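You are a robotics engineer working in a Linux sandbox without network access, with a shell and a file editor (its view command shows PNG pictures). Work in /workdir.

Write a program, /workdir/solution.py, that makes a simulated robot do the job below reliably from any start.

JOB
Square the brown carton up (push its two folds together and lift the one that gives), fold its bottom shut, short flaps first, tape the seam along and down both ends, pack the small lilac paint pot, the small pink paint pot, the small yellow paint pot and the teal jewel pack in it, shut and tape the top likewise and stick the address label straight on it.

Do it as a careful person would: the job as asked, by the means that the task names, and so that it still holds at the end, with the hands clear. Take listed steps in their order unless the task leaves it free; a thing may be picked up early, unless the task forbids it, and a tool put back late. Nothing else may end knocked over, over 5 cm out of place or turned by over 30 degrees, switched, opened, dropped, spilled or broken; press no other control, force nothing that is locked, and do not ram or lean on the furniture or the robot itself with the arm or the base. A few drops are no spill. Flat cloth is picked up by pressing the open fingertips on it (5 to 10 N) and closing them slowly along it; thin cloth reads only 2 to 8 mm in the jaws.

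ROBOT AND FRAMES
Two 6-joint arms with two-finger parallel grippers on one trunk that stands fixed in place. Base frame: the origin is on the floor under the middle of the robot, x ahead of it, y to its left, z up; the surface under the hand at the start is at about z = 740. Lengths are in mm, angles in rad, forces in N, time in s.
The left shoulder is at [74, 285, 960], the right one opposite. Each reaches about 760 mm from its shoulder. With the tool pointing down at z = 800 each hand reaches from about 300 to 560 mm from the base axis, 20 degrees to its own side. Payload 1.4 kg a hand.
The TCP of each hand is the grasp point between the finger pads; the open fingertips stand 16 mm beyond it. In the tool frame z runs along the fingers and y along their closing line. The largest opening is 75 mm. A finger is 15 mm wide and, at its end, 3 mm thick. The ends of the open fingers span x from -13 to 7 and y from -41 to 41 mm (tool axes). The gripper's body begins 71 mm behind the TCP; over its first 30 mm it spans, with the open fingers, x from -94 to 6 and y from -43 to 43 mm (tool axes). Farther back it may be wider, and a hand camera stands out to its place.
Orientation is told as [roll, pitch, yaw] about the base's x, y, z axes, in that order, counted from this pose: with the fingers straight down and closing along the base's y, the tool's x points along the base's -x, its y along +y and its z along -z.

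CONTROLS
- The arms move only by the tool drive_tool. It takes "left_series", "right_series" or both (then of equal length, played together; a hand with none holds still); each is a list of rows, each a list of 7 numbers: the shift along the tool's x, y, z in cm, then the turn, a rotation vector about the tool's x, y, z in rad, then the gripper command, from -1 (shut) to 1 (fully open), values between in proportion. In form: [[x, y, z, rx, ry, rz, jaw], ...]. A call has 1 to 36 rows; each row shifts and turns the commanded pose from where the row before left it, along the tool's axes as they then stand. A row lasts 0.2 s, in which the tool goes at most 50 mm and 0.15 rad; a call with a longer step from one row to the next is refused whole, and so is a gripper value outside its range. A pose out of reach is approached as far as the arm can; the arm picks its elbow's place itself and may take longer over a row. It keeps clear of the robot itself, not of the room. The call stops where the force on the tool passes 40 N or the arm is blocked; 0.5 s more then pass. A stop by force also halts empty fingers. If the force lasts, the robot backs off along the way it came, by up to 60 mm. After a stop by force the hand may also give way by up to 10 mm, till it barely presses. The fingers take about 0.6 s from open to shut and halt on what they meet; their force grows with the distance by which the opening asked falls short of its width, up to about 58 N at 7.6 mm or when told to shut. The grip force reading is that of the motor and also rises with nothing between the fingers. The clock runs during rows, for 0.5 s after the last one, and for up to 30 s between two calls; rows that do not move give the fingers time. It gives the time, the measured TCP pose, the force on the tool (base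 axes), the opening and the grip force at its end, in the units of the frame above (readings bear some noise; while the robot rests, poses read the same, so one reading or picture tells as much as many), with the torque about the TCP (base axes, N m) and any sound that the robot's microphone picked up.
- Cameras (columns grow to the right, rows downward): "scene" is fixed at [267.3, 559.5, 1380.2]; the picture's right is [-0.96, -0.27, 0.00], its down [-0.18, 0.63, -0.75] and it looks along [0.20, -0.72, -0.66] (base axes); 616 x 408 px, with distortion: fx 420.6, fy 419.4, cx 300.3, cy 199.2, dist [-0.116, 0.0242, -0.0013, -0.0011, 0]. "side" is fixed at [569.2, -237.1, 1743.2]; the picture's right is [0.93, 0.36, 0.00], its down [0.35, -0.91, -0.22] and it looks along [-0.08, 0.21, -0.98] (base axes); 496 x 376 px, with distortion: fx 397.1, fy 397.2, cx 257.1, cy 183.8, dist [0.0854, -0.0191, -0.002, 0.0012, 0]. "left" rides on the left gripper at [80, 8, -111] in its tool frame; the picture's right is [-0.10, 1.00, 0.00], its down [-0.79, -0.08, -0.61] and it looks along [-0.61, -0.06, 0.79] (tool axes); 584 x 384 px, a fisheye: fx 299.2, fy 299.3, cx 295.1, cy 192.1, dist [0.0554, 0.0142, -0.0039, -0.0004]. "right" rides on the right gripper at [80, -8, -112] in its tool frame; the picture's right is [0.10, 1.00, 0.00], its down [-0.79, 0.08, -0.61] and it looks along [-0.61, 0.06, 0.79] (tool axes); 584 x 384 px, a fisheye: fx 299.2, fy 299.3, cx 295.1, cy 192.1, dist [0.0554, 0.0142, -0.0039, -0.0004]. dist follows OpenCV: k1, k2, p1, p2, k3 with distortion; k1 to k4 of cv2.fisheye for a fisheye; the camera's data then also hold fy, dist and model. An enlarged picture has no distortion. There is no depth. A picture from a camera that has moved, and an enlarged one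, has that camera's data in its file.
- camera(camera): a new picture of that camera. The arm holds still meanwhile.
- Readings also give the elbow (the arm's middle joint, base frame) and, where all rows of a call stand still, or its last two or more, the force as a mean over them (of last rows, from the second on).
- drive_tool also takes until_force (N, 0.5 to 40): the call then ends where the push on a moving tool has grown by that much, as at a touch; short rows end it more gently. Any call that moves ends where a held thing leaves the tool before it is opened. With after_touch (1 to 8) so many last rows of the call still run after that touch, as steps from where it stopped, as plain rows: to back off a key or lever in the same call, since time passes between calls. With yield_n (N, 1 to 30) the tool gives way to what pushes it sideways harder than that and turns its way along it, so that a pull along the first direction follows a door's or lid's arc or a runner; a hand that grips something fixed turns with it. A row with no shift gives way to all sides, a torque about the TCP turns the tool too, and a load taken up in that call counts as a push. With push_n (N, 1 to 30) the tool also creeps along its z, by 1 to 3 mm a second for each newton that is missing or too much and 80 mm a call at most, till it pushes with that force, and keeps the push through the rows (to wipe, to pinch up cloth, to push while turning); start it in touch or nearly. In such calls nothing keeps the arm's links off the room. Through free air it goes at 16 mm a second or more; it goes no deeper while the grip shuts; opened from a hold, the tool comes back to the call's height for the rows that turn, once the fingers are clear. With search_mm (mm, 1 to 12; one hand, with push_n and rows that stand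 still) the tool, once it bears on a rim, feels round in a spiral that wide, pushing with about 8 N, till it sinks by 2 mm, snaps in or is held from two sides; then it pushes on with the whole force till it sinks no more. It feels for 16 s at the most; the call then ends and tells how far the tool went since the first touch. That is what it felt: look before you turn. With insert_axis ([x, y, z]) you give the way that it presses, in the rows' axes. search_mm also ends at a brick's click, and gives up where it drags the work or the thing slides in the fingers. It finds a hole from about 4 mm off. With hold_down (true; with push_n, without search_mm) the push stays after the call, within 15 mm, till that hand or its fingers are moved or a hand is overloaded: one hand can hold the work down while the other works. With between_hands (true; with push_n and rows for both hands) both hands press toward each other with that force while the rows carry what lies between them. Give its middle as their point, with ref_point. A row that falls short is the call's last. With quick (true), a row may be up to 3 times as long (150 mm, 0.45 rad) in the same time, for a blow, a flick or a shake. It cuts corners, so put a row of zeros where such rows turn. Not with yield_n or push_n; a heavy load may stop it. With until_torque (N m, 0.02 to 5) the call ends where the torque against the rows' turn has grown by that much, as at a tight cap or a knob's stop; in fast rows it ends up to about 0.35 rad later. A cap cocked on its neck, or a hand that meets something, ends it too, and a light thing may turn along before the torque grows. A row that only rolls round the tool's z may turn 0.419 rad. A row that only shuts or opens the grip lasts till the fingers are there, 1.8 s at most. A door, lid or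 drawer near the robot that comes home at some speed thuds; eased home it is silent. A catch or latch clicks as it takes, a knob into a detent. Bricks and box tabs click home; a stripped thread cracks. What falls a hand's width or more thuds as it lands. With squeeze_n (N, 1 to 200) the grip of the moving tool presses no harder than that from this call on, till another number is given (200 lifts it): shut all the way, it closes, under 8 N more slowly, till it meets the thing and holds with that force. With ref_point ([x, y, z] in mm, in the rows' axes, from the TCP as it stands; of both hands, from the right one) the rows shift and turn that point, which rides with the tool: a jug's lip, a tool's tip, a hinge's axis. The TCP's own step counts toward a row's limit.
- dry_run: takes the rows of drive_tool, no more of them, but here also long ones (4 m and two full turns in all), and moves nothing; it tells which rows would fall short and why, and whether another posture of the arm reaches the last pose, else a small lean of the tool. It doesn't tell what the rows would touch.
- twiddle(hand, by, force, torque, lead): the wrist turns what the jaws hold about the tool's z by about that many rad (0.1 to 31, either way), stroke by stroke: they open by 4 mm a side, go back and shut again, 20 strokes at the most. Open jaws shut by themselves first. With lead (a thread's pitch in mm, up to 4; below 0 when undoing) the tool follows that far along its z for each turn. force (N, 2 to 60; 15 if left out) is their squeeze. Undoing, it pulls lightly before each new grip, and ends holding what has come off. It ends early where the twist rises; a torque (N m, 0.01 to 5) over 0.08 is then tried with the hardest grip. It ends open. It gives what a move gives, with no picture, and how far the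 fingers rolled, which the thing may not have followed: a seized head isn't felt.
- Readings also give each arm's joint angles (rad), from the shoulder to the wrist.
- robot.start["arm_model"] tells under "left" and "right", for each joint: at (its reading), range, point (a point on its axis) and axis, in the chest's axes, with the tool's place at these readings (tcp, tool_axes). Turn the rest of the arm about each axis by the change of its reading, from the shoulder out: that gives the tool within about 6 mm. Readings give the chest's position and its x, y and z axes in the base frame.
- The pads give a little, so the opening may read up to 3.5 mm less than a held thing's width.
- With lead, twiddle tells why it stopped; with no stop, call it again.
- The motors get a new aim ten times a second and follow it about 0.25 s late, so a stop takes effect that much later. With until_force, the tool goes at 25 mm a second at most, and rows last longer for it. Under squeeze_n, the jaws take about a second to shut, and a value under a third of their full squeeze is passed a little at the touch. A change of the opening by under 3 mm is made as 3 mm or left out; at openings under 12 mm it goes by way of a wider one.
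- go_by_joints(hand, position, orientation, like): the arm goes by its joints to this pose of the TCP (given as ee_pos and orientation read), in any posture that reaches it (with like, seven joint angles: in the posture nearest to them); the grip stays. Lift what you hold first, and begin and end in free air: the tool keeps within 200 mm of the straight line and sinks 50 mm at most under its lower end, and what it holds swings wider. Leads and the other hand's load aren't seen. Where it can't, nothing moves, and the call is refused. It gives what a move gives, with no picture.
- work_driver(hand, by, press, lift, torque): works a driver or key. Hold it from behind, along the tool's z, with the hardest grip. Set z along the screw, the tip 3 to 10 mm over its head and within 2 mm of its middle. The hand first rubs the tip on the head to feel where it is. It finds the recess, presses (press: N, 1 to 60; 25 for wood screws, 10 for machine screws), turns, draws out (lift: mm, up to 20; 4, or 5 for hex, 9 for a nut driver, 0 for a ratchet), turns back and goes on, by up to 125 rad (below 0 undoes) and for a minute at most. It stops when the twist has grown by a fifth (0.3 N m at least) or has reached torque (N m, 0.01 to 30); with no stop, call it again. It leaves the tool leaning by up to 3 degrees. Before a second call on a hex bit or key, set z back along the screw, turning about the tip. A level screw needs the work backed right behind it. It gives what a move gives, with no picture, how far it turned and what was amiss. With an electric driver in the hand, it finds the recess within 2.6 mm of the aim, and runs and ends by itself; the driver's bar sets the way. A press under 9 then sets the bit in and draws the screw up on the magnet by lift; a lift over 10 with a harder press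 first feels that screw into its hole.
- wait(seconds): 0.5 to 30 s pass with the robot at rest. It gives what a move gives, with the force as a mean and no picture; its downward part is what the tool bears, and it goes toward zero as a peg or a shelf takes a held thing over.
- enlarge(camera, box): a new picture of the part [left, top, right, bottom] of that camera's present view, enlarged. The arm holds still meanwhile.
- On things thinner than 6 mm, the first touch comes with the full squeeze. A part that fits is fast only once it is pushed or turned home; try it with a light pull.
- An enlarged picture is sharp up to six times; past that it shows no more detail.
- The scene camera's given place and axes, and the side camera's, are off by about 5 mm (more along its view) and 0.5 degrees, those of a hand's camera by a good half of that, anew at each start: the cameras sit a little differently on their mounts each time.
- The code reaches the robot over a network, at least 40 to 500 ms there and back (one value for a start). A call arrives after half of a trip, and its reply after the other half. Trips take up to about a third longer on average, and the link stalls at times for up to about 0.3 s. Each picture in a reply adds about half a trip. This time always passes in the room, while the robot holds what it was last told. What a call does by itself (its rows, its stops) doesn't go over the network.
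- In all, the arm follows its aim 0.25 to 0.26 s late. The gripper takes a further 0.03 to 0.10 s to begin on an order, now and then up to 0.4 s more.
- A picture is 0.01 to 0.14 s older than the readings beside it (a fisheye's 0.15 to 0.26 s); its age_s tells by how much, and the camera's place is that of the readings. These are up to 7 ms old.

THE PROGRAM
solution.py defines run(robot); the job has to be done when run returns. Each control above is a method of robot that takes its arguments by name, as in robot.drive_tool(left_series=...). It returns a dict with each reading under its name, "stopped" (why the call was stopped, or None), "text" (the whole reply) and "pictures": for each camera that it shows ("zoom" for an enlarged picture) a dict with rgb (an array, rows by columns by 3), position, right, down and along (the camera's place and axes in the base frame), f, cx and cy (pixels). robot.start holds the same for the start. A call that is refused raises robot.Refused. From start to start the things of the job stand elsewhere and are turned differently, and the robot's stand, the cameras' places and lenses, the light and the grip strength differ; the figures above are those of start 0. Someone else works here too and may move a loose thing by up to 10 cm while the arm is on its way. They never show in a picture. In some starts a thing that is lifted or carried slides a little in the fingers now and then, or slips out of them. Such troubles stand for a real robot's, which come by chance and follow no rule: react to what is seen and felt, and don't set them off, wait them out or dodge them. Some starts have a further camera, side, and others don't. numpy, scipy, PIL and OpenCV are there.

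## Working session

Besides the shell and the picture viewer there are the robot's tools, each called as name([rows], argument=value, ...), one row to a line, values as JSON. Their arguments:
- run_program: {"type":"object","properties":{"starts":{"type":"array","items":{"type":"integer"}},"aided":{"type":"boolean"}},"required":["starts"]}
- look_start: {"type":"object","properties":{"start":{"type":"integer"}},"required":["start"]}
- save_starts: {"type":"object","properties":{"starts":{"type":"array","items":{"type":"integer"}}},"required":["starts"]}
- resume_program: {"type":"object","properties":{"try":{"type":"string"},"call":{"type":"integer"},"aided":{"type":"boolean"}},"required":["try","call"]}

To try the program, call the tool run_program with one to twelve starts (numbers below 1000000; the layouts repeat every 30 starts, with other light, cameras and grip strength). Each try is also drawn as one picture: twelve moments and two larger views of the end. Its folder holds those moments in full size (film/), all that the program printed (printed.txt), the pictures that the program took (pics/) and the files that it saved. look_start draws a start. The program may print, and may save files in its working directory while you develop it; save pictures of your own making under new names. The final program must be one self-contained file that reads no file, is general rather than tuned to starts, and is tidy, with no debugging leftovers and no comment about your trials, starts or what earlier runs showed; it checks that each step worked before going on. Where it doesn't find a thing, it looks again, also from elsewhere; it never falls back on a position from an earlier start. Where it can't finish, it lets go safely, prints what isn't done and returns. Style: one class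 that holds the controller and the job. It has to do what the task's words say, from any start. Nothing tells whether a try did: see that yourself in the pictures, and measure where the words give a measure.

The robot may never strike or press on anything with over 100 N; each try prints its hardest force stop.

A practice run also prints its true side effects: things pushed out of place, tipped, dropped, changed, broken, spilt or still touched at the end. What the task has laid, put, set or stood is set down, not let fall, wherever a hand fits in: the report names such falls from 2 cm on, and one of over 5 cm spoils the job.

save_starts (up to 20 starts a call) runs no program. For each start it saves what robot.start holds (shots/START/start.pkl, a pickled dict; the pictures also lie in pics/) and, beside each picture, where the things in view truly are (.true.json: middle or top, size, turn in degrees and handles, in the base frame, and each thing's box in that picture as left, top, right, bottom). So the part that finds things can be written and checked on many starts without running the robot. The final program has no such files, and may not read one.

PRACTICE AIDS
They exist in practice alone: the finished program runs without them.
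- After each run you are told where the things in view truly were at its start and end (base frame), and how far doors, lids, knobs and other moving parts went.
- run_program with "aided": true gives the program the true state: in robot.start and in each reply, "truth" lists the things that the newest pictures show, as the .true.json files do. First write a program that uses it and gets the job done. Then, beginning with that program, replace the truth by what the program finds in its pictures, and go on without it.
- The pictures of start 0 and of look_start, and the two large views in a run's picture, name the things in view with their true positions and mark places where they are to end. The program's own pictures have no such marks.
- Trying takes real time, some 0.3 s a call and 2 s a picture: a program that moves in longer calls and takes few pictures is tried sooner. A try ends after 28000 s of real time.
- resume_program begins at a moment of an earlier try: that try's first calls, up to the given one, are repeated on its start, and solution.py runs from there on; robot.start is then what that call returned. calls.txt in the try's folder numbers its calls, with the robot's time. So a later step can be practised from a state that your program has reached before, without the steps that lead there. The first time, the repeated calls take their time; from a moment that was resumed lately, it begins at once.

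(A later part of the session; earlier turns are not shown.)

```bash
cd /workdir && cat src/b_see.py src/e_find.py
```

```text
# ---------------------------------------------------------------- finding things

# Log red/green and log blue/green of each colour, counted from the table's, and how far they may be off.
COLOURS = {'green': (0, 0, .11, .09), 'brown': (.42, -.2, .19, .19), 'lilac': (.38, .6, .25, .28),
           'pink': (.88, .48, .32, .24), 'yellow': (.33, -1.5, .25, .8), 'teal': (-.8, .17, .55, .2),
           'red': (1.05, .08, .42, .22), 'plain': (.18, .11, .12, .12)}
MAP_LOW, MAP_STEP, MAP_SIZE = vec(80, -620), 4, (250, 330)
MAP = grid(vec(*MAP_LOW, 0), vec(0, MAP_STEP, 0), vec(MAP_STEP, 0, 0), *MAP_SIZE[::-1])
Place = namedtuple('Place', 'at yaw shape match doubt', defaults=((), 1, None))


def tints(rgb):
    logs = np.log(cv2.GaussianBlur(rgb.astype(np.float32), (0, 0), .6) + 3)
    return np.dstack([logs[..., 0] - logs[..., 1], logs[..., 2] - logs[..., 1], logs[..., 1]])


def table_tint(pictures):
    pixels = np.vstack([tints(rgb)[::4, ::4].reshape(-1, 3) for rgb in pictures])
    return np.median(pixels[(abs(pixels[:, 0] + .25) < .15) & (pixels[:, 1] < -.02) & (pixels[:, 2] > 4)], 0).astype(np.float32)


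def likeness(tint, colour):
    """How much (0 to 1) each pixel is of a colour; 'dark' and 'white' are kinds of plain."""
    if colour in ('dark', 'white'):
        light = np.clip(tint[..., 2] / .3 + 2.5, 0, 1)
        return (1 - light) * likeness(tint * .5 + (.09, .055, 0), 'plain') if colour == 'dark' else light * likeness(tint, 'plain')
    red, blue, by_red, by_blue = COLOURS[colour]
    like = np.clip(2 - 1.5 * np.hypot((tint[..., 0] - red) / by_red, (tint[..., 1] - blue) / by_blue), 0, 1)
    return like if colour not in ('green', 'brown') else like * np.clip(tint[..., 2] / .2 + 7, 0, 1)


def in_view(view, points, pixels):
    inside = (pixels >= 1).all(-1) & (pixels < vec(view.rgb.shape[1::-1]) - 2).all(-1)
    return inside & (unit(points - view.at) @ view.R[:, 2] > .3)


def votes(views, colour, z):
    """A map of the plane at height z: positive where the views show the colour, negative where they show another."""
    points, total, weight = MAP + z * UP, 0, .5
    for view in views:
        pixels = project(view, points)
        tint, seen = lookup(view.tint, pixels), in_view(view, points, pixels)
        like = likeness(tint, colour)
        other = np.maximum(likeness(tint, 'green'), .4 * (1 - likeness(tint, 'dark'))) * (1 - like)
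        total, weight = total + seen * (like - other), weight + seen * (like + other)
    return (total / weight).astype(np.float32)


def scout(views, marks, yaws, allowed):
    """The likeliest places for a pattern of (colour, height, points) among the allowed cells of the map."""
    maps = [np.pad(votes(views, colour, z), 100, constant_values=-1) for colour, z, _ in marks]
    scores = np.zeros((len(yaws), *MAP_SIZE), np.float32)
    for yaw, score in zip(yaws, scores):
        for plane, (_, _, points) in zip(maps, marks):
            for i, j in (vec(points) @ turn('z', yaw)[:2, :2].T / MAP_STEP + 100.5).astype(int):
                score += plane[i:i + MAP_SIZE[0], j:j + MAP_SIZE[1]] / len(points) / len(marks)
    best = np.where(allowed, scores.max(0), -1)
    for _ in range(3):
        cell = np.unravel_index(best.argmax(), MAP_SIZE)
        yield Place(MAP[cell], yaws[scores[:, cell[0], cell[1]].argmax()], (), best[cell])
        best[norm(MAP - MAP[cell]) < 70] = -1


def outline(faces):
    """Points all round each face (faces by points by 3)."""
    count = max(1, 40 // faces.shape[1])
    shares = ((np.arange(count) + .5) / count)[:, None]
    sides = faces[:, :, None] + (np.roll(faces, -1, 1) - faces)[:, :, None] * shares
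    return sides.reshape(len(faces), -1, 3)


def edges(view, colour, faces, reach):
    """Where the picture has the silhouette of some faces: which outline points show, their normals, and by how
    many pixels the edge lies outside of each (nan where there is none)."""
    points, corners = outline(faces), project(view, faces)
    pixels, count = project(view, points), points.shape[1] // faces.shape[1]
    along = (project(view, points + np.repeat(np.roll(faces, -1, 1) - faces, count, 1) * .01) - pixels) * 100 / count
    spaced = np.diff((np.cumsum(norm(along), 1) / 4).astype(int), axis=1, prepend=0) > 0
    mask = np.zeros(view.rgb.shape[:2], np.uint8)
    for ends, sides in zip(corners, pixels.reshape(*corners.shape[:2], count, 2)):
        ring = np.concatenate([ends[:, None], sides], 1).reshape(-1, 2)
        cv2.fillPoly(mask, [np.round(ring * 8).astype(np.int32)], 1, shift=3)
    mask = cv2.morphologyEx(mask, cv2.MORPH_CLOSE, disc(3))
    normals = unit(along + 1e-9)[..., ::-1] * (1, -1)
    side = (lookup(mask, pixels - 2.5 * normals, cv2.INTER_NEAREST).astype(int)
            - lookup(mask, pixels + 2.5 * normals, cv2.INTER_NEAREST))
    shown = spaced & (side != 0) & in_view(view, points, pixels + 4 * normals) & in_view(view, points, pixels - 4 * normals)
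    normals = (normals * side[..., None])[shown]
    if not shown.any():
        return shown, normals, np.zeros(0)
    steps = np.arange(-reach - 3, reach + 4)
    line = pixels[shown][:, None] + normals[:, None] * steps[:, None]
    tint = lookup(view.tint, line)
    like = likeness(tint, colour)
    hidden = likeness(tint, 'dark') * (colour != 'white') + ~in_view(view, points[shown][:, None], line)
    window = np.lib.stride_tricks.sliding_window_view(like, 7, 1)
    drop = (window[..., :3].sum(-1) - window[..., 4:].sum(-1)) / 3
    best = (drop - .3 * abs(steps[3:-3]) / reach).argmax(1)
    rows = np.arange(len(best))
    rgb = lookup(view.rgb, line)[rows[:, None], best[:, None] + np.arange(7)].astype(float)
    change = (np.diff(rgb, axis=1) * (rgb[:, 5:] - rgb[:, :2]).mean(1, keepdims=True)).sum(-1).clip(0) ** 2 + 1e-6
    offsets = steps[best] + change @ (np.arange(6) + .5) / change.sum(1)
    offsets[(drop[rows, best] < .4) | (hidden[rows, best + 5] + hidden[rows, best + 6] > .6)] = np.nan
    clear = hidden[:, reach:reach + 7].sum(1) < 1
    if colour != 'white':
        clear &= likeness(tint[:, :reach + 2], 'white').mean(1) < .7
    shown[shown] = clear
    return shown, normals[clear], offsets[clear]


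def nudged(place, step):
    """A place moved by a step in x, y, yaw and the numbers of its shape."""
    return place._replace(at=place.at + vec(*step[:2], 0), yaw=place.yaw + step[2], shape=vec(place.shape) + step[3:])


def posed(model, place):
    return [(colour, faces @ turn('z', place.yaw).T + place.at) for colour, faces in model(*place.shape)]


def edge_terms(views, model, place, reach):
    """Weighted equations from the edges within reach (mm) of a model's silhouettes: their slopes by the place and
    by their view's pose, their offsets and their views; last, the share of the outline that lies on edges,
    for which views that hardly show the thing count little."""
    count = 3 + len(place.shape)
    rows, tally = [np.zeros((0, count + 8))], np.zeros((len(views), 2))
    others = [posed(model, nudged(place, step)) for step in np.eye(count) * .01]
    for k, (colour, faces) in enumerate(posed(model, place)):
        points = outline(faces)
        moves = vec([outline(other[k][1]) - points for other in others]) * 100
        for index, view in enumerate(views):
            scale = view.f[0] / norm(points.mean((0, 1)) - view.at)
            pixels = int(np.clip(reach * scale, 2, 24))
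            shown, normals, offsets = edges(view, colour, faces, pixels)
            found = np.isfinite(offsets)
            tally[index] += (abs(offsets) < max(2, 3 * scale)).sum(), len(offsets)
            if found.any():
                at, offsets = points[shown][found], offsets[found]
                shifted = project(view, at + np.eye(3)[:, None] * .1) - project(view, at)
                slope = (shifted * normals[found]).sum(-1).T * 10
                weight = 1 / np.sqrt((1 + (3 * offsets / pixels) ** 2) * (1 + len(at) / 20)) / max(1, pixels / 4)
                terms = np.c_[(moves[:, shown][:, found] * slope).sum(-1).T, -slope, np.cross(slope, at - view.at), offsets]
                rows.append(np.c_[terms * weight[:, None], np.full(len(at), index)])
    rows, (hits, total) = np.vstack(rows), np.where(tally[:, 0] > .15 * tally[:, 1], 1, .25) @ tally
    return rows[:, :count], rows[:, count:-2], rows[:, -2], rows[:, -1].astype(int), hits / (total + 4)


def fit(views, model, place, spread, reach=None):
    """Refine a place by laying the model's silhouettes on the pictures' edges.

    model(*shape) gives (colour, faces) pairs in the thing's frame; spread is how far x and y, the yaw and each
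    number of the shape may be off.
    """
    spread, moved = vec(spread[0], *spread), 0
    for share in (1, 1, .7, .5, .35, .25, 0, 0):
        own, _, offsets, _, match = edge_terms(views, model, place, max(3, (reach or 1.5 * spread[0]) * share))
        doubt = np.linalg.inv(own.T @ own + np.diag(spread ** -2))
        step = doubt @ (own.T @ offsets - moved / spread ** 2)
        place, moved = nudged(place, step), moved + step
    return place._replace(match=match, doubt=np.sqrt(np.diag(doubt)))


def ring(radius, x=0, y=0, count=12):
    angles = np.arange(count) * 2 * math.pi / count
    return np.c_[x + radius * np.cos(angles), y + radius * np.sin(angles)]


def lattice(xs, ys):
    return vec(list(itertools.product(xs, ys)))


def flat(points, z):
    return np.c_[points, np.full(len(points), z)][None]


def slab(x0, x1, y0, y1, low, high):
    """The faces of a box."""
    plan = [(x0, y0), (x1, y0), (x1, y1), (x0, y1)]
    sides = [[(*a, low), (*b, low), (*b, high), (*a, high)] for a, b in zip(plan, plan[1:] + plan[:1])]
    return np.vstack([flat(plan, high), sides])


LENGTH, WIDTH, HEIGHT, FLAP, BOARD = 220, 150, 101, 76, 3.5      # the carton's inside, and its flaps
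RIM = {'bottom': TABLE + FLAP + HEIGHT, 'top': TABLE + 2 + HEIGHT}      # of the long flaps' hinges, by the end that is up


def walls(opening):
    """For each wall of the carton's cross-section, a long one first: its ends and its outward normal."""
    along, across = vec(LENGTH, 0, 0), WIDTH * heading(180 - opening)
    corners = -along / 2 + vec([0 * along, along, along + across, across])
    return [(a, b, np.cross(unit(b - a), UP)) for a, b in zip(corners, np.roll(corners, -1, 0))]


def lying_carton(opening):
    """x runs from the middle of the wall that it lies on toward the fold that stays down."""
    depth = (HEIGHT / 2 + FLAP) * UP
    faces = vec([vec([a - depth, b - depth, b + depth, a + depth]) + out * BOARD for a, b, out in walls(opening)])
    return [('brown', faces[..., [0, 2, 1]] + UP * (TABLE + BOARD + .8))]


def standing_carton(rim, opening, *flaps):
    """The flaps at the upper end, in the order: right, far, left, near, as seen along x."""
    faces = []
    for k, ((a, b, out), angle) in enumerate(zip(walls(opening), flaps)):
        hinge, slot = UP * (rim - 4 * (k % 2)), unit(b - a) * 2
        tip = hinge + FLAP * (UP * math.cos(deg(angle)) - out * math.sin(deg(angle)))
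        faces += [vec([a + UP * TABLE, b + UP * TABLE, b + hinge, a + hinge]) + out * BOARD,
                  vec([a + slot + hinge, b - slot + hinge, b - slot + tip, a + slot + tip]) + out * BOARD * .7]
    return [('brown', vec(faces) - WIDTH / 2 * heading(180 - opening))]


def lying_blocks(opening):
    shift, rise = WIDTH * heading(180 - opening)[:2]
    return [((min(shift, 0) - 114, -127, TABLE), (max(shift, 0) + 114, 127, TABLE + 9 + rise))]


def standing_blocks(rim, opening, *flaps):
    shear, long, short = abs(heading(opening)[0]) * WIDTH / 2, heading(min(flaps[::2])), heading(min(flaps[1::2]))
    x, y = 114 + shear + FLAP * max(0, -short[1]), 79 + FLAP * max(0, -long[1])
    return [((-x, -y, TABLE), (x, y, rim + 2 + FLAP * max(0, long[0], short[0])))]


# For each kind of thing: its pattern, the yaws to try, its model, how far its yaw and shape may be off from one
# look to the next, the blocks (low, high) that it fills, and the least share of its outline that has to match.
Kind = namedtuple('Kind', 'marks yaws model spread blocks least', defaults=[.5])
KINDS = {f'{colour} pot': Kind([(colour, 778, ring(10)), ('white', 778, ring(20))], [0],
                               lambda colour=colour: [(colour, flat(ring(16, count=20), 778.5))], (.01,),
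                               lambda: [((-21, -21, TABLE), (21, 21, 778))]) for colour in ('lilac', 'pink', 'yellow')}
KINDS['jewel pack'] = Kind(
    [('teal', 766, lattice((-31, 31), (-18, 0, 18))), ('teal', 750, lattice((-28, 0, 28), (-15, 15)))], range(0, 180, 10),
    lambda: [('teal', slab(-35, 35, -22.5, 22.5, TABLE, 766))], (8,), lambda: [((-35, -23, TABLE), (35, 23, 766))], .38)
KINDS['label'] = Kind(
    [('white', 815, lattice((-52, -25, 0, 25, 52), (-33, 33))),
     ('dark', 815, np.vstack([lattice((-15, 20, 55), (-48, 48)), lattice([70], (-30, 0, 30))]))], range(-60, 80, 6),
    lambda: [('white', flat([(-58, -38.5), (58, -38.5), (58, 38.5), (-58, 38.5)], 815.5))], (4,),
    lambda: [((-36, -60, TABLE), (88, 60, 815)), ((-57, -38, 813), (0, 38, 816))], .28)
KINDS['tape gun'] = Kind(
    [('red', 795, ring(24, -105, 60)), ('red', 772, lattice(range(-285, -170, 20), (28, 38)))], range(-40, 130, 4),
    lambda: [('red', flat(ring(37, -105, 60, 20), 794)), ('red', slab(-293, -164.5, 23.5, 43.5, 752, 786))], (4,),
    lambda: [((-295, 22, TABLE), (-160, 44, 786)), ((-160, 5, TABLE), (-50, 114, 798)), ((-60, -13, TABLE), (13, 50, 795))])
KINDS['blank'] = Kind(
    [('brown', 748, lattice(range(-248, 110, 43), (-114, 0, 114))),
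     ('green', TABLE, np.vstack([lattice(range(-248, 110, 43), (-140, 140)), lattice((-275, 125), range(-100, 101, 40))]))],
    range(30, 210, 4), lying_carton, (4, 3), lying_blocks)
KINDS['carton'] = Kind(None, None, standing_carton, (5, .01, 3, 8, 8, 8, 8), standing_blocks)
KINDS['card'] = Kind(
    [('white', 755, lattice([7], range(-200, 201, 40))), ('white', 960, lattice([150], range(-200, 201, 40))),
     ('green', TABLE, np.vstack([lattice([-12], range(-200, 201, 40)), lattice((0, 20), (-228, 228))]))], range(-40, 90, 3),
    lambda: [('white', vec([[(0, -213, 746), (168, -213, 983), (168, 213, 983), (0, 213, 746)]]))], (4,),
    lambda: [((x - 2, -214, TABLE), (175, 214, TABLE + 6 + (x + 28) * 1.41)) for x in range(0, 168, 28)], .2)


def blocks_of(name, place):
    return [block(place.at, turn('z', place.yaw), *box) for box in KINDS[name].blocks(*place.shape)]


HANDLE, ROLLER = vec(-197, 33, 765), vec(0, 0, 769)      # in the frame of the lying gun
GUN_GRIP = HANDLE - 5 * UP, aim(180, -1)                 # the left hand's pose on it, once it has sagged
GUN_TILTS = 5, 15, 25, -5, 35, -15
FLOOR = TABLE + 2 * BOARD + .5


def held_gun(pitch, rise):
    return [(colour, (faces - HANDLE) @ turn('y', pitch).T + HANDLE + rise * UP) for colour, faces in KINDS['tape gun'].model()]


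def cargo_of(name, place, pose):
    """Points all round a thing, in the axes of the tool that holds it."""
    points = shell(blocks_of(name, place))
    return np.c_[(points[:, :3] - pose[0]) @ pose[1], points[:, 3]]


def gun_cargo(p, R):
    return cargo_of('tape gun', Place(STILL, 0), (p, R))


def hold_of(name, place, pose):
    """The middle of a thing's foot and points all round it, in the axes of the tool that holds it."""
    return (place.at + TABLE * UP - pose[0]) @ pose[1], cargo_of(name, place, pose)


def table_frame(views):
    """The near right corner of the green table top, its yaw and its width."""
    green = cv2.morphologyEx((votes(views, 'green', TABLE) > .5).astype(np.uint8), cv2.MORPH_OPEN, disc(2))
    patches = ndimage.label(green)[0]
    points = MAP_LOW + MAP_STEP * np.argwhere((np.bincount(patches.ravel())[patches] > 600) & (patches > 0))
    if len(points) < 3000:
        raise Trouble('the table is not seen')
    hull = points[spatial.ConvexHull(points).vertices]

    def hugging(yaw):
        own = hull @ turn('z', yaw)[:2, :2]
        return sum(np.ptp(own[own[:, k] < own[:, k].min() + 8, 1 - k]) for k in (0, 1))

    yaws = np.arange(-20, 65, .5)
    scores = vec([hugging(yaw) for yaw in yaws])
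    yaw = yaws[scores > scores.max() * .97].mean()
    own = hull @ turn('z', yaw)[:2, :2]
    return Place(turn('z', yaw) @ vec(*own.min(0) - 2, 0), yaw, (np.ptp(own[:, 1]) + 4,))


    # ------------------------------------------------------------ keeping track of things

    def inset(self, points):
        """How far points lie inside the table's near and side edges."""
        own = (points - self.table.at) @ turn('z', self.table.yaw)
        return np.minimum(own[..., 0], np.minimum(own[..., 1], self.table.shape[0] - own[..., 1]))

    def note(self, name, place):
        self.places[name], self.things[name] = place, blocks_of(name, place)
        return place

    def forget(self, name):
        self.things.pop(name, None)
        return self.places.pop(name)

    def search(self, views, name, allowed=True):
        """Find a thing anywhere on the table."""
        kind = KINDS[name]
        for guess in scout(views, kind.marks, kind.yaws, (self.inset(MAP) > 10) & allowed):
            if guess.match > .05:
                place = fit(views, kind.model, guess._replace(shape=(2,) * (name == 'blank')), (5, *kind.spread))
                if place.match > kind.least - .05 and place.doubt[:2].max() < 4:
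                    return place
        return None

    def map_table(self, shots):
        """Find the table and everything on it, and level the calibration by them."""
        shots, found = [self.tinted(shot) for shot in shots], {}
        small = ('tape gun', 'label', *GOODS)
        for names, reaches in ((small[:1], (20, 14, 10, 7, 5, 4)), (small, (8, 6, 4, 3, 3)), ((*small, 'blank', 'card'), ())):
            views = [self.place(shot) for shot in shots]
            self.table = table_frame(views)
            found.update((name, place) for name in names if name not in found
                         for place in [self.search(views, name)] if place)
            self.level(shots, found, reaches)
        for name, place in found.items():
            self.note(name, fit(views, KINDS[name].model, place, (2, *KINDS[name].spread)))
        corner, axes, width = self.table.at, turn('z', self.table.yaw), self.table.shape[0]
        self.things['room'] = [block(corner, axes, (-900, -500, 0), (1500, 2, 2000))]
        beside = ((MAP - corner) @ axes)[(votes(views, 'teal', TABLE + 20) > .3) & (self.inset(MAP) < 0)]
        beside = beside[(beside[:, 0] > 0) & (beside[:, 1] > width)]
        if len(beside) > 100:
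            low, high = np.percentile(beside, (1, 99), 0)
            self.things['room'].append(block(corner, axes, (*low[:2] - 10, 0), (*high[:2] + 10, TABLE + 45)))
        for h in HANDS:
            self.goal[h] = Way(*self.pose(h), *self.goal[h][2:])

    def pictures_of(self, point):
        """Views from the fixed cameras, and from the hand cameras that face a point."""
        names = list(self.fixed)
        for h in HANDS:
            (p, R), (offset, axes) = self.pose(h), self.mount[h]
            if unit(point - p - R @ offset) @ R @ axes[:, 2] > .55:
                names.append(h)
        return [self.look(name) for name in names]

    def watch(self, hand, point, distance, aside=0):
        """Take a hand to where its camera has a clear view of a point."""
        offset, axes = self.mount[hand]
        ahead = bearing(point - BASE[hand]) + aside
        for share, tilt, swing in itertools.product((1, .8, 1.25, 1.6), (25, 10, 40, 55, 0), (0, 20, -20, 40, -40)):
            R = aim(ahead - SIDE[hand] * swing, tilt)
            way = Way(point - R @ (axes @ unit((0, -.3, 1)) * distance * share + offset), R, OPEN, STILL)
            if self.ease(hand, [way], floor=25) > 25:
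                with contextlib.suppress(Trouble):
                    return self.travel(hold=4, **{hand: way})
                break
        return self.travel(hold=4, **{hand: PARK[hand]})

    def middle(self, name):
        blocks = self.things[name]
        return np.mean([b.centre for b in blocks], 0)

    def track(self, views, name):
        """A thing's place in some views: where it was last, or else near there. None if it is not made out."""
        def best(starts, spread):
            return max((fit(views, kind.model, start, spread) for start in starts), key=lambda place: place.match)

        kind, last = KINDS[name], self.places[name]
        found = [best([last], (6, *kind.spread))]
        if name == 'blank' and found[0].match < .75:
            found.append(best([last._replace(shape=(opening,)) for opening in (2, 12, 25, 40, 55, 70, 85)], (14, 6, 6)))
        if max(place.match for place in found) < (.62 if name == 'carton' else .72):
            near = norm(MAP - last.at) < 280
            if name in ('blank', 'carton'):
                lump = [('brown', TABLE + 12 + (self.middle(name)[2] - TABLE) * .8, np.vstack([ring(35), ring(75)]))]
                peak = (next(scout(views, lump, [0], (self.inset(MAP) > 0) & near)).at - self.middle(name))[:2]
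                for shape in [last.shape] + [place.shape for place in found[1:] if abs(place.shape[0] - last.shape[0]) > 10]:
                    starts = [nudged(last._replace(shape=shape), np.r_[xy, yaw, np.zeros(len(shape))])
                              for yaw in (0, -20, 20, -40, 40) for xy in np.vstack([(0, 0), peak, peak + ring(45, count=6)])]
                    found.append(best([best(starts, np.r_[30, 15, np.minimum(kind.spread[1:], 2)])], (6, *kind.spread)))
            if name != 'carton':
                found += filter(None, [self.search(views, name, near)])
        place = max(found, key=lambda place: place.match)
        if norm(place.at - last.at) > 6:
            place = best([place], (6, *kind.spread))
        return place if place.match > kind.least and place.doubt[:2].max() < 2.2 else None

    def locate(self, name, hands=HANDS):
        """Measure a thing's place anew; where that fails, some hands go to look from elsewhere."""
        for aside in (0, 35, -35, None):
            place = self.track(self.pictures_of(self.middle(name)), name)
            if place:
                return self.note(name, place)
            if aside is not None:
                for h in hands:
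                    self.watch(h, self.middle(name), 400, aside)
        raise Trouble(f'the {name} is not to be seen')

    def inspect(self, name, hands=HANDS):
        """Step back and measure a thing's place."""
        for h in hands:
            self.watch(h, self.middle(name), 400)
        return self.locate(name, hands)

    def tell_apart(self, states):
        """Of some places, each under the name of its kind, keep the one that the pictures bear out; returns that name."""
        for name, place in states.items():
            self.note(name, place)
        middle = np.mean([self.middle(name) for name in states], 0)
        for aside in (0, 35, -35):
            for h in HANDS:
                self.watch(h, middle, 400, aside)
            views = self.pictures_of(middle)
            found = {name: place for name in states for place in [self.track(views, name)] if place}
            if found:
                for name in states:
                    self.forget(name)
                name = max(found, key=lambda name: found[name].match)
                self.note(name, found[name])
                return name
        raise Trouble('the carton is not to be seen')

    def seek(self, name):
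        """Look all over the table for a thing that has not been seen."""
        for x, y in ((200, 150), (400, 150), (120, 330), (300, 380), (150, 750), (400, 750)):
            point = self.table.at + turn('z', self.table.yaw) @ vec(x, y, TABLE)
            self.watch('right' if y < 500 else 'left', point, 330)
            place = self.search(self.pictures_of(point), name)
            if place:
                return self.note(name, place)
        raise Trouble(f'the {name} is nowhere to be seen')
```

```bash
cd /workdir && cat src/f_plan.py src/g_goods.py
```

```text
    # ------------------------------------------------------------ planning
    # A recipe gives, for a hand and a style, some legs: lists of ways in the frame of the thing worked on.
    # A task holds a recipe and the styles to choose from for each hand that takes part.

    def styled(self, hand, place, recipe, styles, ignore, floor=-math.inf):
        """The legs of the first style that leaves a hand ample room, or else of the best, and that room."""
        best = None
        for style in styles:
            legs = [carried(place, leg) for leg in recipe(hand, *style)]
            value = self.ease(hand, sum(legs, []), ignore, floor)
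            if value > floor:
                best, floor = legs, value
            if floor >= AMPLE:
                break
        return best, floor

    def rehearse(self, name, place, tasks, ignore=(), floor=-math.inf):
        """The least room that some tasks leave with the thing at that place, and the spheres that the arms pass."""
        least, passed = math.inf, [NOTHING]
        for task in tasks:
            for h, (recipe, styles) in task.items():
                legs, value = self.styled(h, place, recipe, styles, (name, 'table', *HANDS, *ignore), floor)
                if legs is None:
                    return floor, None
                least = min(least, value)
                passed += [self.spheres(h, self.solve(h, way)[0], way) for way in sum(legs, [])]
        return least, np.vstack(passed)

    @staticmethod
    def on_the_way(name, start, end, sweep, count=5):
        """The blocks of a thing at some places between two; at the last it also sweeps so far ahead."""
        change = np.r_[(end.at - start.at)[:2], end.yaw - start.yaw, np.zeros(len(start.shape))]
        way = [blocks_of(name, nudged(start, change * share)) for share in np.linspace(0, 1, count + int(abs(change[2]) / 25))]
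        return way[:-1] + [way[-1] + blocks_of(name, end._replace(at=end.at + sweep * heading(end.yaw))) * (sweep > 0)]

    def in_the_way(self, passed, blocks):
        """Those of the goods that stand in the way of some spheres and blocks, the nearest first."""
        names = [name for name in GOODS if name in self.things and
                 min(room(passed, self.things[name]).min(), room(shell(self.things[name]), blocks).min(initial=99)) < 10]
        return sorted(names, key=lambda name: norm(self.middle(name) - BASE['right']))

    def footing(self, place, feet):
        """How far the points on which a thing has to rest lie inside the table's edges."""
        return self.inset(place.at + feet @ turn('z', place.yaw).T).min()

    def passage(self, name, end, fixtures, feet):
        """The room that a thing has on its way to a place, and its first stop: that place, or one clear of an obstacle."""
        def room_between(a, b):
            first, *rest = (room(shell(blocks), fixtures) for blocks in self.on_the_way(name, a, b, 0, 8))
            return AMPLE + 2 * (np.min(rest, 0) - np.minimum(first, 9)).min()

        now = self.places[name]
        best = room_between(now, end), end
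        for shift in np.vstack([ring(45, count=8), ring(85, count=8)]):
            stop = now._replace(at=now.at + vec(*shift, 0))
            if best[0] < AMPLE - 6 and self.footing(stop, feet) > -10 and room_between(now, stop) > AMPLE - 2:
                best = max(best, (min(AMPLE, room_between(stop, end)) - 4, stop), key=lambda way: way[0])
        return best

    def choose_station(self, name, ideal, swings, tasks, feet, sweep, bonus, reach=150):
        """A place near the ideal one at which a thing stands firm and the tasks can be done, and the first stop on the way."""
        now = self.places[name]
        fixtures = [CHEST] + [b for other, blocks in self.things.items() if other not in (name, *GOODS) for b in blocks]
        steps = np.arange(-reach, reach + 1, 25)
        wishes = [(math.hypot(x, y, 3 * swing), now._replace(at=ideal.at + vec(x, y, 0), yaw=ideal.yaw + swing))
                  for x, y, swing in itertools.product(steps, steps, swings) if math.hypot(x, y) <= reach]
        if min(swings) - 8 < now.yaw - ideal.yaw < max(swings) + 8:
            wishes.append((math.hypot(norm(now.at - ideal.at), 3 * (now.yaw - ideal.yaw)) - bonus, now))
        best, least = None, 600
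        for cost, place in sorted(wishes, key=lambda wish: wish[0]):
            floor = AMPLE - (least - cost) / 15
            value = min(AMPLE, self.footing(place, feet))
            if value > floor:
                way = self.on_the_way(name, now, place, sweep)
                value = min(value, room(shell(way[-1]), fixtures).min() + 5)
            if value > floor:
                left, passed = self.rehearse(name, place, tasks, GOODS, floor)
                value = min(value, left)
            if value > floor:
                left, stop = self.passage(name, place, fixtures, feet)
                cost += 15 * (AMPLE - min(value, left)) + 50 * len(self.in_the_way(passed, sum(way, [])))
                if cost < least:
                    best, least = (place, stop), cost
        if best is None:
            raise Trouble(f'there is no room on the table to work on the {name}')
        return best

    def approach(self, name, task, ignore=()):
        """Take the hands to the start of a task and look again from there; returns each hand's legs."""
        for _ in range(4):
            place, plan = self.places[name], {}
            for h, (recipe, choice) in task.items():
                plan[h], value = self.styled(h, place, recipe, choice, (name, 'table', *HANDS, *ignore))
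                if value < -15:
                    raise Trouble(f'the {h} hand cannot get at the {name}')
            for h in HANDS:
                if h not in task and self.cargo[h] is None:
                    self.stand_by(h)
            self.travel(hold=4, **{h: legs[0][0] for h, legs in plan.items()})
            now = self.track(self.pictures_of(self.middle(name)), name)
            if now is None:
                now = self.inspect(name, [h for h in HANDS if self.cargo[h] is None])
                if norm(now.at - place.at) < 8 and abs(now.yaw - place.yaw) < 4:
                    self.travel(**{h: legs[0][0] for h, legs in plan.items()})
            self.note(name, now)
            if norm(now.at - place.at) < 8 and abs(now.yaw - place.yaw) < 4:
                return self.moved_along(plan, place, now)
        raise Trouble(f'the {name} does not stay put')

    @staticmethod
    def moved_along(plan, old, new):
        change = Place(new.at - turn('z', new.yaw - old.yaw) @ old.at, new.yaw - old.yaw)
        return {h: [carried(change, leg) for leg in legs] for h, legs in plan.items()}

    def follow(self, plan, leg, hands=HANDS, **options):
        """Play one leg of a plan."""
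        return self.move(**{h: legs[leg] for h, legs in plan.items() if h in hands}, **options)

    # ------------------------------------------------------------ the goods

    @staticmethod
    def grasping(hand, name, azimuth, tilt, sideways=0):
        R = lean(azimuth, sideways, tilt)
        way = Way(UP * 773, R, 64, STILL)
        if name == 'jewel pack':
            skew = wrap(azimuth, 180)
            way = Way(UP * (758 + abs(sideways) / 2) - 9 * heading(azimuth - skew), R, min(66 + abs(skew) / 2, OPEN), STILL)
        above = shifted(way, UP * 55 - R[:, 2] * 15)
        return [above], [shifted(way, UP * 30)], [way], [shifted(way, UP * 22, jaw=0)]

    def grasps(self, name, place):
        """The styles in which to take a thing, the most upright first."""
        ahead = bearing(place.at - BASE['right']) - place.yaw
        if name == 'jewel pack':
            square = ahead - wrap(ahead, 180)
            styles = itertools.product([square + d for d in (0, 15, -15, 30, -30)] + [square + 180], range(-24, 61, 8), (0, 12, -12))
            cost = lambda azimuth, tilt, sideways: max(tilt, -2 * tilt) + 1.5 * abs(wrap(azimuth, 180)) + 1.5 * abs(sideways)
        else:
            styles = itertools.product([ahead + d for d in range(-75, 76, 15)], range(-18, 65, 6), (0, 15, -15))
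            cost = lambda azimuth, tilt, sideways: max(tilt, -2 * tilt) + .15 * abs(azimuth - ahead) + 5 * abs(sideways)
        return [(name, *style) for style in sorted(styles, key=lambda style: cost(*style))]

    def take(self, name, depth=0):
        """Pick up one of the goods."""
        for _ in range(4):
            self.stand_by('left')
            self.watch('right', self.middle(name), 230)
            place = self.locate(name, ['right'])
            task = {'right': (self.grasping, self.grasps(name, place))}
            if depth < 2:
                self.clear_for(name, task, depth + 1)
            plan = self.approach(name, task)
            self.follow(plan, 1, step=15)
            self.settle('right')
            self.follow(plan, 2, step=8)
            self.settle('right', tries=1)
            self.relieve('right')
            self.grip('right', 0, squeeze_n=14)
            place, (p, R) = self.places[name], self.pose('right')
            if 36 < self.width('right') < 52:
                if name == 'jewel pack':
                    place = place._replace(yaw=place.yaw + wrap(bearing(R[:, 1]) - 90 - place.yaw, 180))
                place = place._replace(at=place.at - R[:, 1] * (1, 1, 0) * ((self.middle(name) - p) @ R[:, 1]))
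                self.hold = hold_of(name, place, (p, R))
                self.held, self.cargo['right'] = (name, R.T @ turn('z', place.yaw)), self.hold[1]
                self.things.pop(name)
                self.follow(plan, 3, step=8, hold=2)
                if self.holds(name):
                    return
            else:
                self.grip('right', plan['right'][0][0].jaw)
                self.follow(plan, 0, step=15)
        raise Trouble(f'the {name} does not come up')

    def relieve(self, hand):
        """Let a hand that has met the table early stop pressing on it, so that its fingers can move."""
        short = self.pose(hand)[0][2] - self.goal[hand].p[2]
        if short > 3:
            self.move(**{hand: shifted(self.goal[hand], (short + 1) * UP)}, hold=1)

    def holds(self, name):
        """Whether the right hand still has it; if not, it is taken to lie under the hand."""
        if self.width('right') > 30:
            return True
        self.held = self.cargo['right'] = None
        self.move(right=shifted(self.goal['right'], UP * 50, jaw=OPEN))
        self.note(name, self.places[name]._replace(at=self.goal['right'].p * (1, 1, 0)))
        return False

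    def let_go(self):
        self.grip('right', 56)
        self.held = self.cargo['right'] = None

    def free_spots(self, name, passed, blocks, toward):
        """Places for one of the goods, out of the way of some spheres and blocks, each after its cost."""
        spots = MAP[::5, ::5].reshape(-1, 3)
        reach = norm((spots - BASE['right'])[:, :2])
        spots = spots[(self.inset(spots) > 42) & (reach > 200) & (reach < 620)]
        probes = np.c_[spots + UP * 760, np.full(len(spots), 42 if name == 'jewel pack' else 24)]
        others = [CHEST] + [b for other, parts in self.things.items() if other != name for b in parts]
        gap = np.min([clearance(probes, b) for b in others + blocks], 0)
        low = passed[passed[:, 2] - passed[:, 3] < 800]
        if len(low):
            gap = np.minimum(gap, (spatial.distance.cdist(probes[:, :2], low[:, :2]) - low[:, 3]).min(1) - probes[:, 3])
        reach = norm((spots - BASE['right'])[:, :2])
        cost = (4 * np.maximum(55 - gap, 0) + 2 * np.maximum(reach - 440, 0) + 2 * np.maximum(290 - reach, 0)
                + 3 * np.maximum(270 - norm(spots - vec(*WORK, 0)), 0) + .2 * norm(spots - toward))
        return [(cost[k], spots[k]) for k in np.argsort(cost) if gap[k] > 15][:60]

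    def setting(self, name, passed, blocks):
        """The legs by which the right hand sets what it holds down at the best free spot."""
        old, R, best, least = self.places[name].at, self.pose('right')[1], None, math.inf
        for (cost, spot), swing in itertools.product(self.free_spots(name, passed, blocks, old) + [(900, old)], (0, 30, -30, 60, -60)):
            G = turn('z', bearing(spot - BASE['right']) - bearing(old - BASE['right']) + swing) @ R
            way = Way(spot + UP * TABLE - G @ self.hold[0], G, 0, STILL, NOTHING)
            ways = shifted(way, UP * 55), shifted(way, UP * 14), shifted(way, UP * 1.5), shifted(way, UP * 50, jaw=56)
            floor = AMPLE - (least - cost) / 20
            with self.reserving(blocks):
                value = min(AMPLE, self.ease('right', [ways[0], ways[1]._replace(jaw=56), ways[3]], ('table', *HANDS), floor))
            if value > floor:
                best, least = [[way] for way in ways], cost + 20 * (AMPLE - value)
        return best

    def set_down(self, passed=NOTHING, blocks=()):
        """Set what the right hand holds down at a free spot; False if it is lost on the way."""
        name, axes = self.held
        plan = {'right': self.setting(name, passed, list(blocks))}
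        if not self.convey(name, plan['right'][0][0]):
            return False
        self.follow(plan, 1, step=12)
        self.settle('right', tries=1)
        self.follow(plan, 2, step=5)
        p, R = self.pose('right')
        self.let_go()
        self.note(name, Place((p + R @ self.hold[0]) * (1, 1, 0), bearing(R @ axes[:, 0])))
        self.follow(plan, 3, step=15)
        return True

    def relocate(self, name, passed, blocks, depth=0):
        """Set one of the goods down elsewhere, within easy reach."""
        for _ in range(3):
            self.take(name, depth)
            if self.set_down(passed, blocks):
                return
        raise Trouble(f'the {name} keeps slipping')

    def convey(self, name, way):
        """Carry what the right hand holds to a pose; False if it is lost on the way."""
        inward = unit((BASE['right'] - self.goal['right'].p) * (1, 1, 0))
        lifts = [shifted(self.goal['right'], UP * 35 + inward * back) for back in (0, 15, 30, -15)]
        self.move(right=max(lifts, key=lambda lift: min(5, self.ease('right', [lift], ['table']))), step=12)
        for via in self.route('right', way):
            for _ in range(3):
                if not self.holds(name):
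                    return False
                if not self.move(right=via, step=30, by_joints=True):
                    break
        return self.holds(name)

    @contextlib.contextmanager
    def reserving(self, blocks):
        self.things['reserved'] = blocks
        try:
            yield
        finally:
            del self.things['reserved']

    def access(self, name, tilt=90):
        """The room that there is to take one of the goods with the hand tilted by no more than so much."""
        styles = [style for style in self.grasps(name, self.places[name]) if style[2] <= tilt]
        return self.rehearse(name, self.places[name], [{'right': (self.grasping, styles)}], (*GOODS, 'blank'))[0]

    def gather(self):
        """While the blank lies flat, move those of the goods that would be hard to get at beside the standing carton."""
        places = self.usual(PACKING + (0, 1.6 * self.table.yaw), 50 - self.table.yaw / 2), self.usual(WORK + (25, 0), 25)
        blocks = [block(place.at, turn('z', place.yaw), (-120, -85, TABLE), (120, 85, 920)) for place in places]
        for name in sorted(GOODS, key=lambda name: norm(self.middle(name) - BASE['right'])):
            with self.reserving(blocks):
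                later = self.access(name)
            if later < min(self.access(name) - 3, 9) or name in self.in_the_way(NOTHING, blocks):
                self.relocate(name, NOTHING, blocks)

    def make_room(self, passed, blocks, depth=0, spare=None):
        for name in self.in_the_way(passed, blocks):
            if name != spare:
                self.relocate(name, passed, blocks, depth)

    def clear_for(self, name, task, depth=0):
        if self.rehearse(name, self.places[name], [task])[0] < 3:
            self.make_room(self.rehearse(name, self.places[name], [task], GOODS)[1], [], depth, spare=name)

    def position(self, name, mover, ideal, swings, tasks, feet, sweep=0):
        """Clear a place at which some tasks can be done, and have the mover bring a thing there."""
        for bonus in (70, 100, 130, 180, 250):
            station, stop = self.choose_station(name, ideal, swings, tasks, feet, sweep, bonus)
            way = self.on_the_way(name, self.places[name], stop, 0, 9) + self.on_the_way(name, stop, station, sweep, 9)
            self.make_room(self.rehearse(name, station, tasks, GOODS)[1], sum(way, []))
            if station is self.places[name]:
                return
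            mover(stop)
```

```bash
cd /workdir && cat src/j_tape.py
```

```text
    # ------------------------------------------------------------ the tape gun
    # It lies with its handle toward the robot, but tapes only when held with the hand turned half round.
    # So it is first swung round on the table, to a rest where the hand can take it either way.

    @staticmethod
    def gripping(hand, azimuth, tilt):
        way = Way(HANDLE + vec(min(tilt, 0) * 1.5, 0, 0), aim(azimuth, tilt), 55, STILL)
        return [shifted(way, 75 * UP)], [shifted(way, 35 * UP)], [way]

    def hold_gun(self, p, R):
        """Note the left hand's pose in the frame of the gun that it holds."""
        self.gun_grip = p, R
        self.load['left'] = 4.3, (vec(-127, 33, 765) - p) @ R
        self.contact['left'] = (ROLLER - p) @ R
        self.cargo['left'] = gun_cargo(p, R)

    def holds_gun(self):
        """Whether the left hand still has it; if not, the hand makes way and the gun is looked for."""
        if 18 < self.width('left') < 27:
            return True
        self.drop_gun(self.gun_under_hand())
        self.inspect('tape gun', ['left'])
        return False

    def gun_under_hand(self):
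        (p, R), (grip, axes) = self.pose('left'), self.gun_grip
        yaw = bearing(R @ axes[0])
        return Place((p - turn('z', yaw) @ grip) * (1, 1, 0), yaw)

    def drop_gun(self, place):
        self.load['left'], self.cargo['left'], self.contact['left'] = None, None, 10 * UP
        self.gun_grip = GUN_GRIP
        self.move(left=Way(force=STILL), hold=1)
        self.grip('left', 55)
        self.note('tape gun', place)
        self.move(left=shifted(self.goal['left'], 75 * UP), step=15)

    def grasp_gun(self, recipe, styles):
        """Take the gun by its handle and lift it a little; False if it does not come."""
        plan = self.approach('tape gun', {'left': (recipe, styles)})
        self.follow(plan, 1, step=15)
        self.settle('left')
        self.follow(plan, 2, step=6)
        self.settle('left', tries=1)
        self.grip('left', 0, squeeze_n=200)
        place, (p, R) = self.forget('tape gun'), self.pose('left')
        G, planned = turn('z', place.yaw), plan['left'][2][0]
        self.hold_gun(((p - place.at) @ G) * (1, 0, 1) + HANDLE * (0, 1, 0), G.T @ planned.R)
        if 18 < self.width('left') < 27:
            self.move(left=shifted(self.goal['left'], 22 * UP), step=6, hold=2)
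        return self.holds_gun()

    def lay_gun(self, place):
        way = carried(place, [Way(*self.gun_grip, 0, STILL)])[0]
        if norm(self.goal['left'].p - way.p) > 30:
            self.travel(left=shifted(way, 60 * UP))
        if self.holds_gun():
            self.move(left=[shifted(way, 22 * UP), shifted(way, 4 * UP)], step=8)
            self.settle('left', tries=1)
            self.goal['left'] = way
            self.drop_gun(place)

    def swing_gun(self, station):
        def carrying(hand, *style):
            legs = self.gripping(hand, *style)
            return (*legs, towed(legs[2][0], self.places['tape gun'], station))

        start = self.places['tape gun']
        if self.grasp_gun(carrying, [(0, tilt) for tilt in GUN_TILTS]):
            way = Way(self.gun_grip[0] + 22 * UP, self.gun_grip[1], 0, STILL)
            ways = carried(start, towed(way, start, station))
            for part in (ways[1:3], ways[3:]):
                self.move(left=part, step=14, swing=.07)
                if not self.holds_gun():
                    return
            self.lay_gun(station)
            self.locate('tape gun', ['left'])

    def fetch_gun(self):
        """Take the gun with the hand turned half round."""
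        either = [{'left': (self.gripping, styles)} for styles in ([(180, 6)], [(0, tilt) for tilt in GUN_TILTS])]
        feet = vec([(-230, 33, 0), (-105, 90, 0), (-105, 20, 0), (-45, 20, 0)])
        yaw = 70 + self.table.yaw / 3
        ideal = Place(vec(310, 290 + self.table.yaw, 0) - turn('z', yaw) @ HANDLE * (1, 1, 0), yaw)
        for _ in range(4):
            self.position('tape gun', self.swing_gun, ideal, range(-24, 17, 8), either, feet)
            self.gun_rest = self.places['tape gun']
            if self.grasp_gun(self.gripping, [(180, 6)]):
                return
        raise Trouble('the tape gun does not come up')

    def return_gun(self):
        """Put the gun back as it lay at first."""
        for _ in range(4):
            now = self.inspect('tape gun', ['left'])
            if norm(now.at - self.gun_home.at) < 20 and abs(now.yaw - self.gun_home.yaw) < 8:
                return
            self.swing_gun(self.gun_home)
        raise Trouble('the tape gun is not back in its place')

    def feel_gun(self):
        """Measure how the gun sits in the hand; the scene camera has the last word on where its roller is."""
        (p, R), (grip, axes) = self.pose('left'), self.gun_grip
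        views = [view._replace(at=grip + axes @ R.T @ (view.at - p), R=axes @ R.T @ view.R)
                 for view in map(self.look, ('left', 'scene'))]
        place = max((fit(views, held_gun, Place(STILL, 0, (pitch, 0)), (4, .5, 3, 3), 8) for pitch in (0, -8, 8, 16, 24)),
                    key=lambda place: place.match - .004 * abs(place.shape[0]))
        place = fit(views, held_gun, place, (3, .5, 3, 3), 6)
        if place.match > .3:
            place = fit(views[1:], held_gun, place, (1, .7, 3, 3), 8)
            swung = turn('z', place.yaw) @ turn('y', place.shape[0])
            origin = place.at + turn('z', place.yaw) @ (HANDLE + place.shape[1] * UP) - swung @ HANDLE
            self.hold_gun((grip - origin) @ swung, swung.T @ axes)

    # ------------------------------------------------------------ taping
    # The tape sticks only where the roller presses on the seam. It is heard to rip off the roll as it is laid,
    # and to snap where the strip parts.

    def roller(self, x, z, tilt, ahead=0, down=0):
        """The way that has the roller's middle at x along the seam and z above it, the gun leaning ahead by the tilt."""
        grip, axes = self.gun_grip
        G = turn('y', tilt) @ vec([0, -1, 0], [0, 0, 1], [-1, 0, 0])
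        middle = vec(x, 0, self.places['carton'].shape[0] + 1.7 + z)
        return Way(middle + G @ (grip - ROLLER), G @ axes, 0, vec(ahead, 0, -down))

    def rolling(self, hand, drift=0):
        """The gun's start and its farthest poses; the drift allows for the carton's giving way to the right."""
        stops = ((-160, 75, 0), (-150, 21, 20), (-143, -50, 18), (-126, -50, 9), (-104, 12, 12), (100, 12, 46), (134, 6, 56),
                 (125, -66, 58), (132, -60, 25), (154, -60, 30), (154, 50, 30))
        cargo = gun_cargo(*self.gun_grip)
        first, *rest = (shifted(self.roller(*stop), vec(0, -drift, 0), cargo=cargo) for stop in stops)
        return [shifted(first, vec(0, 35, 0))], rest

    def barring(self, hand, azimuth):
        """The shut right fingers lie across both long flaps: first ahead of the roller, then behind it."""
        top = self.places['carton'].shape[0] + 1.7

        def bar(x, angle, force=0, lift=0, back=0):
            R = aim(azimuth, np.interp(angle, (45, 90), (78, 86)))
            across = np.interp(angle, (45, 90), (37, 25)) / math.sin(deg(azimuth)) - back
            point = vec(x, 0, top + FLAP * math.cos(deg(angle)) + lift) + across * heading(azimuth)
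            return Way(point - R @ vec(7, 0, 16), R, 0, -force * UP)

        def leave(x):
            return [bar(x, 90), bar(x, 90, lift=20), bar(x, 90, lift=45, back=90)]

        return ([bar(48, 45, lift=55)], [bar(48, 45, lift=18)], [bar(48, a, np.interp(a, (45, 90), (3, 18))) for a in (45, 58, 68, 78, 90)],
                leave(48), [bar(-30, 90, lift=45, back=90), bar(-30, 90, lift=22), bar(-30, 90, 18)], leave(-30))

    def taping(self, drift=10):
        return {'left': (self.rolling, [(drift,)]), 'right': (self.barring, [(73,), (68,), (64,), (81,)])}

    def roller_at(self):
        """Where the roller is: along the seam, to its left and above it."""
        p, R = self.pose('left')
        return (p + R @ self.contact['left'] - self.seam.at) @ turn('z', self.seam.yaw) - (self.places['carton'].shape[0] + 1.7) * UP

    def correct_seam(self, shift):
        self.seam = self.seam._replace(at=self.seam.at + turn('z', self.seam.yaw) @ shift)

    def roll(self, *stops, lays=False, step=5, **options):
        """Take the roller through some stops, steering it toward the seam; returns whether it laid tape."""
        rips, self.stop = self.heard.count('rip'), stops[-1]
        ways = [shifted(self.roller(*stop), vec(0, self.steer, 0)) for stop in stops]
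        if self.move(left=carried(self.seam, ways), step=step, **options):
            raise Trouble('the tape gun is held up')
        self.steer = np.clip(self.steer - .5 * self.roller_at()[1], -7, 7)
        laid = self.heard.count('rip') > rips
        if lays and (not laid or 'snap' in self.heard):
            raise Trouble('the tape does not stick all along')
        return laid

    def round_edge(self, stops, sense):
        """Take the roller up (1) or down (-1) round an edge of the carton, and see that it gets there."""
        self.roll(*stops, step=6, hold=2)
        x, z, tilt = stops[-1][:3]
        for more in np.arange(1, 8) * .8:
            if (z - self.roller_at()[2]) * sense < 7:
                return
            self.roll((x, z, tilt, .5 + .7 * more * (sense < 0), -sense * more), hold=2)
        raise Trouble('the roller does not get round the edge')

    def tape_near_end(self, press):
        """Start the tape half way down the near wall, and roll it up and on to the flaps."""
        self.roll((-152, 40, 18), (-150, 21, 20), (-143, -50, 18), step=18)
        self.settle('left')
        self.heard = ''
        taken = self.roll((-131, -50, 12, 1), (-126, -50, 9, press), hold=3)
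        if not self.roll((-126, -26, 13, press)) and not taken:
            raise Trouble('the tape does not take')
        self.heard = ''
        for z in range(-20, 11, 5):
            laid, at = self.roll((-126, z, min(20, 24 + z * .4), press)), self.roller_at()
            if at[2] > (-28 if laid else -11):
                break
        if at[0] < -119:
            self.correct_seam(vec(max(at[0] + 125.5, -6), 0, 0))
        self.round_edge([(-127, z, 20, 1), (-125, 14, 18, .5), (-107, 16, 14, .5)], 1)
        self.roll((-105, 12, 12, .5, 4), (-104, 12, 12, .5, 10), (-50, 12, 12, .5, 12), lays=True)

    def tape_top(self):
        for x, tilt in ((-8, 22), (34, 36), (76, 46)):
            self.roll((x, 12, tilt, .5, 12), step=8, lays=True)

    def tape_far_end(self, press):
        """Roll the tape over the far edge and down the wall, then tip the gun back till its blade cuts."""
        for x in range(92, 130, 4):
            self.roll((x, 12, 46, .5, 9))
            if self.roller_at()[0] > 97:
                break
        self.correct_seam(UP * np.clip(self.roller_at()[2] - 11, -8, 8))
        for z in (-13, -19, -25):
            self.round_edge([(104, 12, 48, .5, 1.5), (118, 13, 52, .5, .5), (135, 6, 56)] * (z == -13) + [(135, z, 58)], -1)
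            self.settle('left')
            self.roll((125, z, 58, -press), hold=3)
            if self.roller_at()[0] > 120:
                break
        unbroken, rips = 'snap' not in self.heard, self.heard.count('rip')
        for z in (-36, *range(-52, -81, -4)):
            self.roll((125, z, 58, -press))
            if self.roller_at()[2] < -43:
                break
            unbroken = 'snap' not in self.heard
        if not unbroken or self.roller_at()[2] > -43 or self.heard.count('rip') == rips:
            raise Trouble('the tape does not stick down the far wall')
        for force in press * vec(1, 1.2, 1.4):
            self.roll(*((x, z + 3, tilt, -force) for x, tilt in ((125, 45), (127, 35), (132, 25))), hold=2)
            if self.heard.endswith('snap'):
                return

    def lift_gun(self):
        x, z, tilt = self.stop[:3]
        out = x + np.sign(x) * 22 * (z < 0)
        stops = (x, z, tilt), (out, z, 20 if x < 0 else 30), (out, 50, 20 if x < 0 else 30)
        self.move(left=carried(self.seam, [self.roller(*stop) for stop in stops]), step=10)

    def tape_seam(self, station, aside, press):
        """One run of the gun, so far to the left of where the seam is seen."""
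        self.stand_by('right')
        self.travel(hold=4, left=carried(self.places['carton'], self.rolling('left')[0])[0])
        if not self.holds_gun():
            raise Trouble('the tape gun has slipped out')
        self.feel_gun()
        plan, place = self.approach('carton', self.taping(0)), self.places['carton']
        if norm(place.at - station.at) > 30 or self.follow(plan, 1, ['right'], step=15):
            raise Trouble('the carton does not stand right for taping')
        self.settle('right', tries=1)
        if self.follow(plan, 2, ['right'], step=7, hold=4):
            self.move(right=plan['right'][1] + plan['right'][0], step=12)
            raise Trouble('the right hand does not get the flaps down')
        self.expect(90, 90)
        self.seam = self.note('carton', self.track(self.pictures_of(self.middle('carton')), 'carton') or self.places['carton'])
        bar, self.steer = self.moved_along(plan, place, self.seam)['right'], 0
        self.correct_seam(vec(0, aside, 0))
        retreat = bar[2][::-1] + bar[1] + bar[0]
        try:
            self.tape_near_end(press)
            self.move(right=bar[3], step=15)
            retreat = bar[3][-1]
            self.tape_top()
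            self.move(right=bar[4], step=12, hold=1)
            retreat = bar[5]
            self.tape_far_end(press)
        finally:
            self.lift_gun()
            self.move(right=retreat, step=12)

    def tape(self):
        """Run the gun over the seam until a strip lies on it from end to end."""
        station = self.places['carton']
        for aside, press in ((0, 6.5), (-5, 6.5), (5, 7), (-10, 7), (10, 7)):
            if self.cargo['left'] is None:
                self.set_up(28, range(-12, 19, 6), [self.taping()])
                station = self.places['carton']
                self.fetch_gun()
            try:
                return self.tape_seam(station, aside, press)
            except Trouble as trouble:
                print(f'Taping once more: {trouble}')
                self.stand_by('right')
                self.read_flaps(47, 90)
            if self.cargo['left'] is not None and norm(self.places['carton'].at - station.at) > 15:
                self.lay_gun(self.gun_rest)
        raise Trouble('the tape does not stick')

    def close(self, later, sweep=0):
        """Fold and tape the end that is up, at a place that also suits the task that follows."""
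        rim = round(self.places['carton'].shape[0])
        if max(self.places['carton'].shape[2::2]) < 30:
            self.fold_shorts()
        if min(self.places['carton'].shape[2::2]) < 30:
            self.fold_longs([self.taping(), later], sweep)
        if self.taped != rim:
            self.tape()
            self.taped = rim
        if self.cargo['left'] is not None:
            self.stand_by('right')
            self.lay_gun(self.gun_rest)
        if min(self.inspect('carton').shape[2::2]) < 75:
            self.taped = None
            raise Trouble('the taped flaps have come up again')
```

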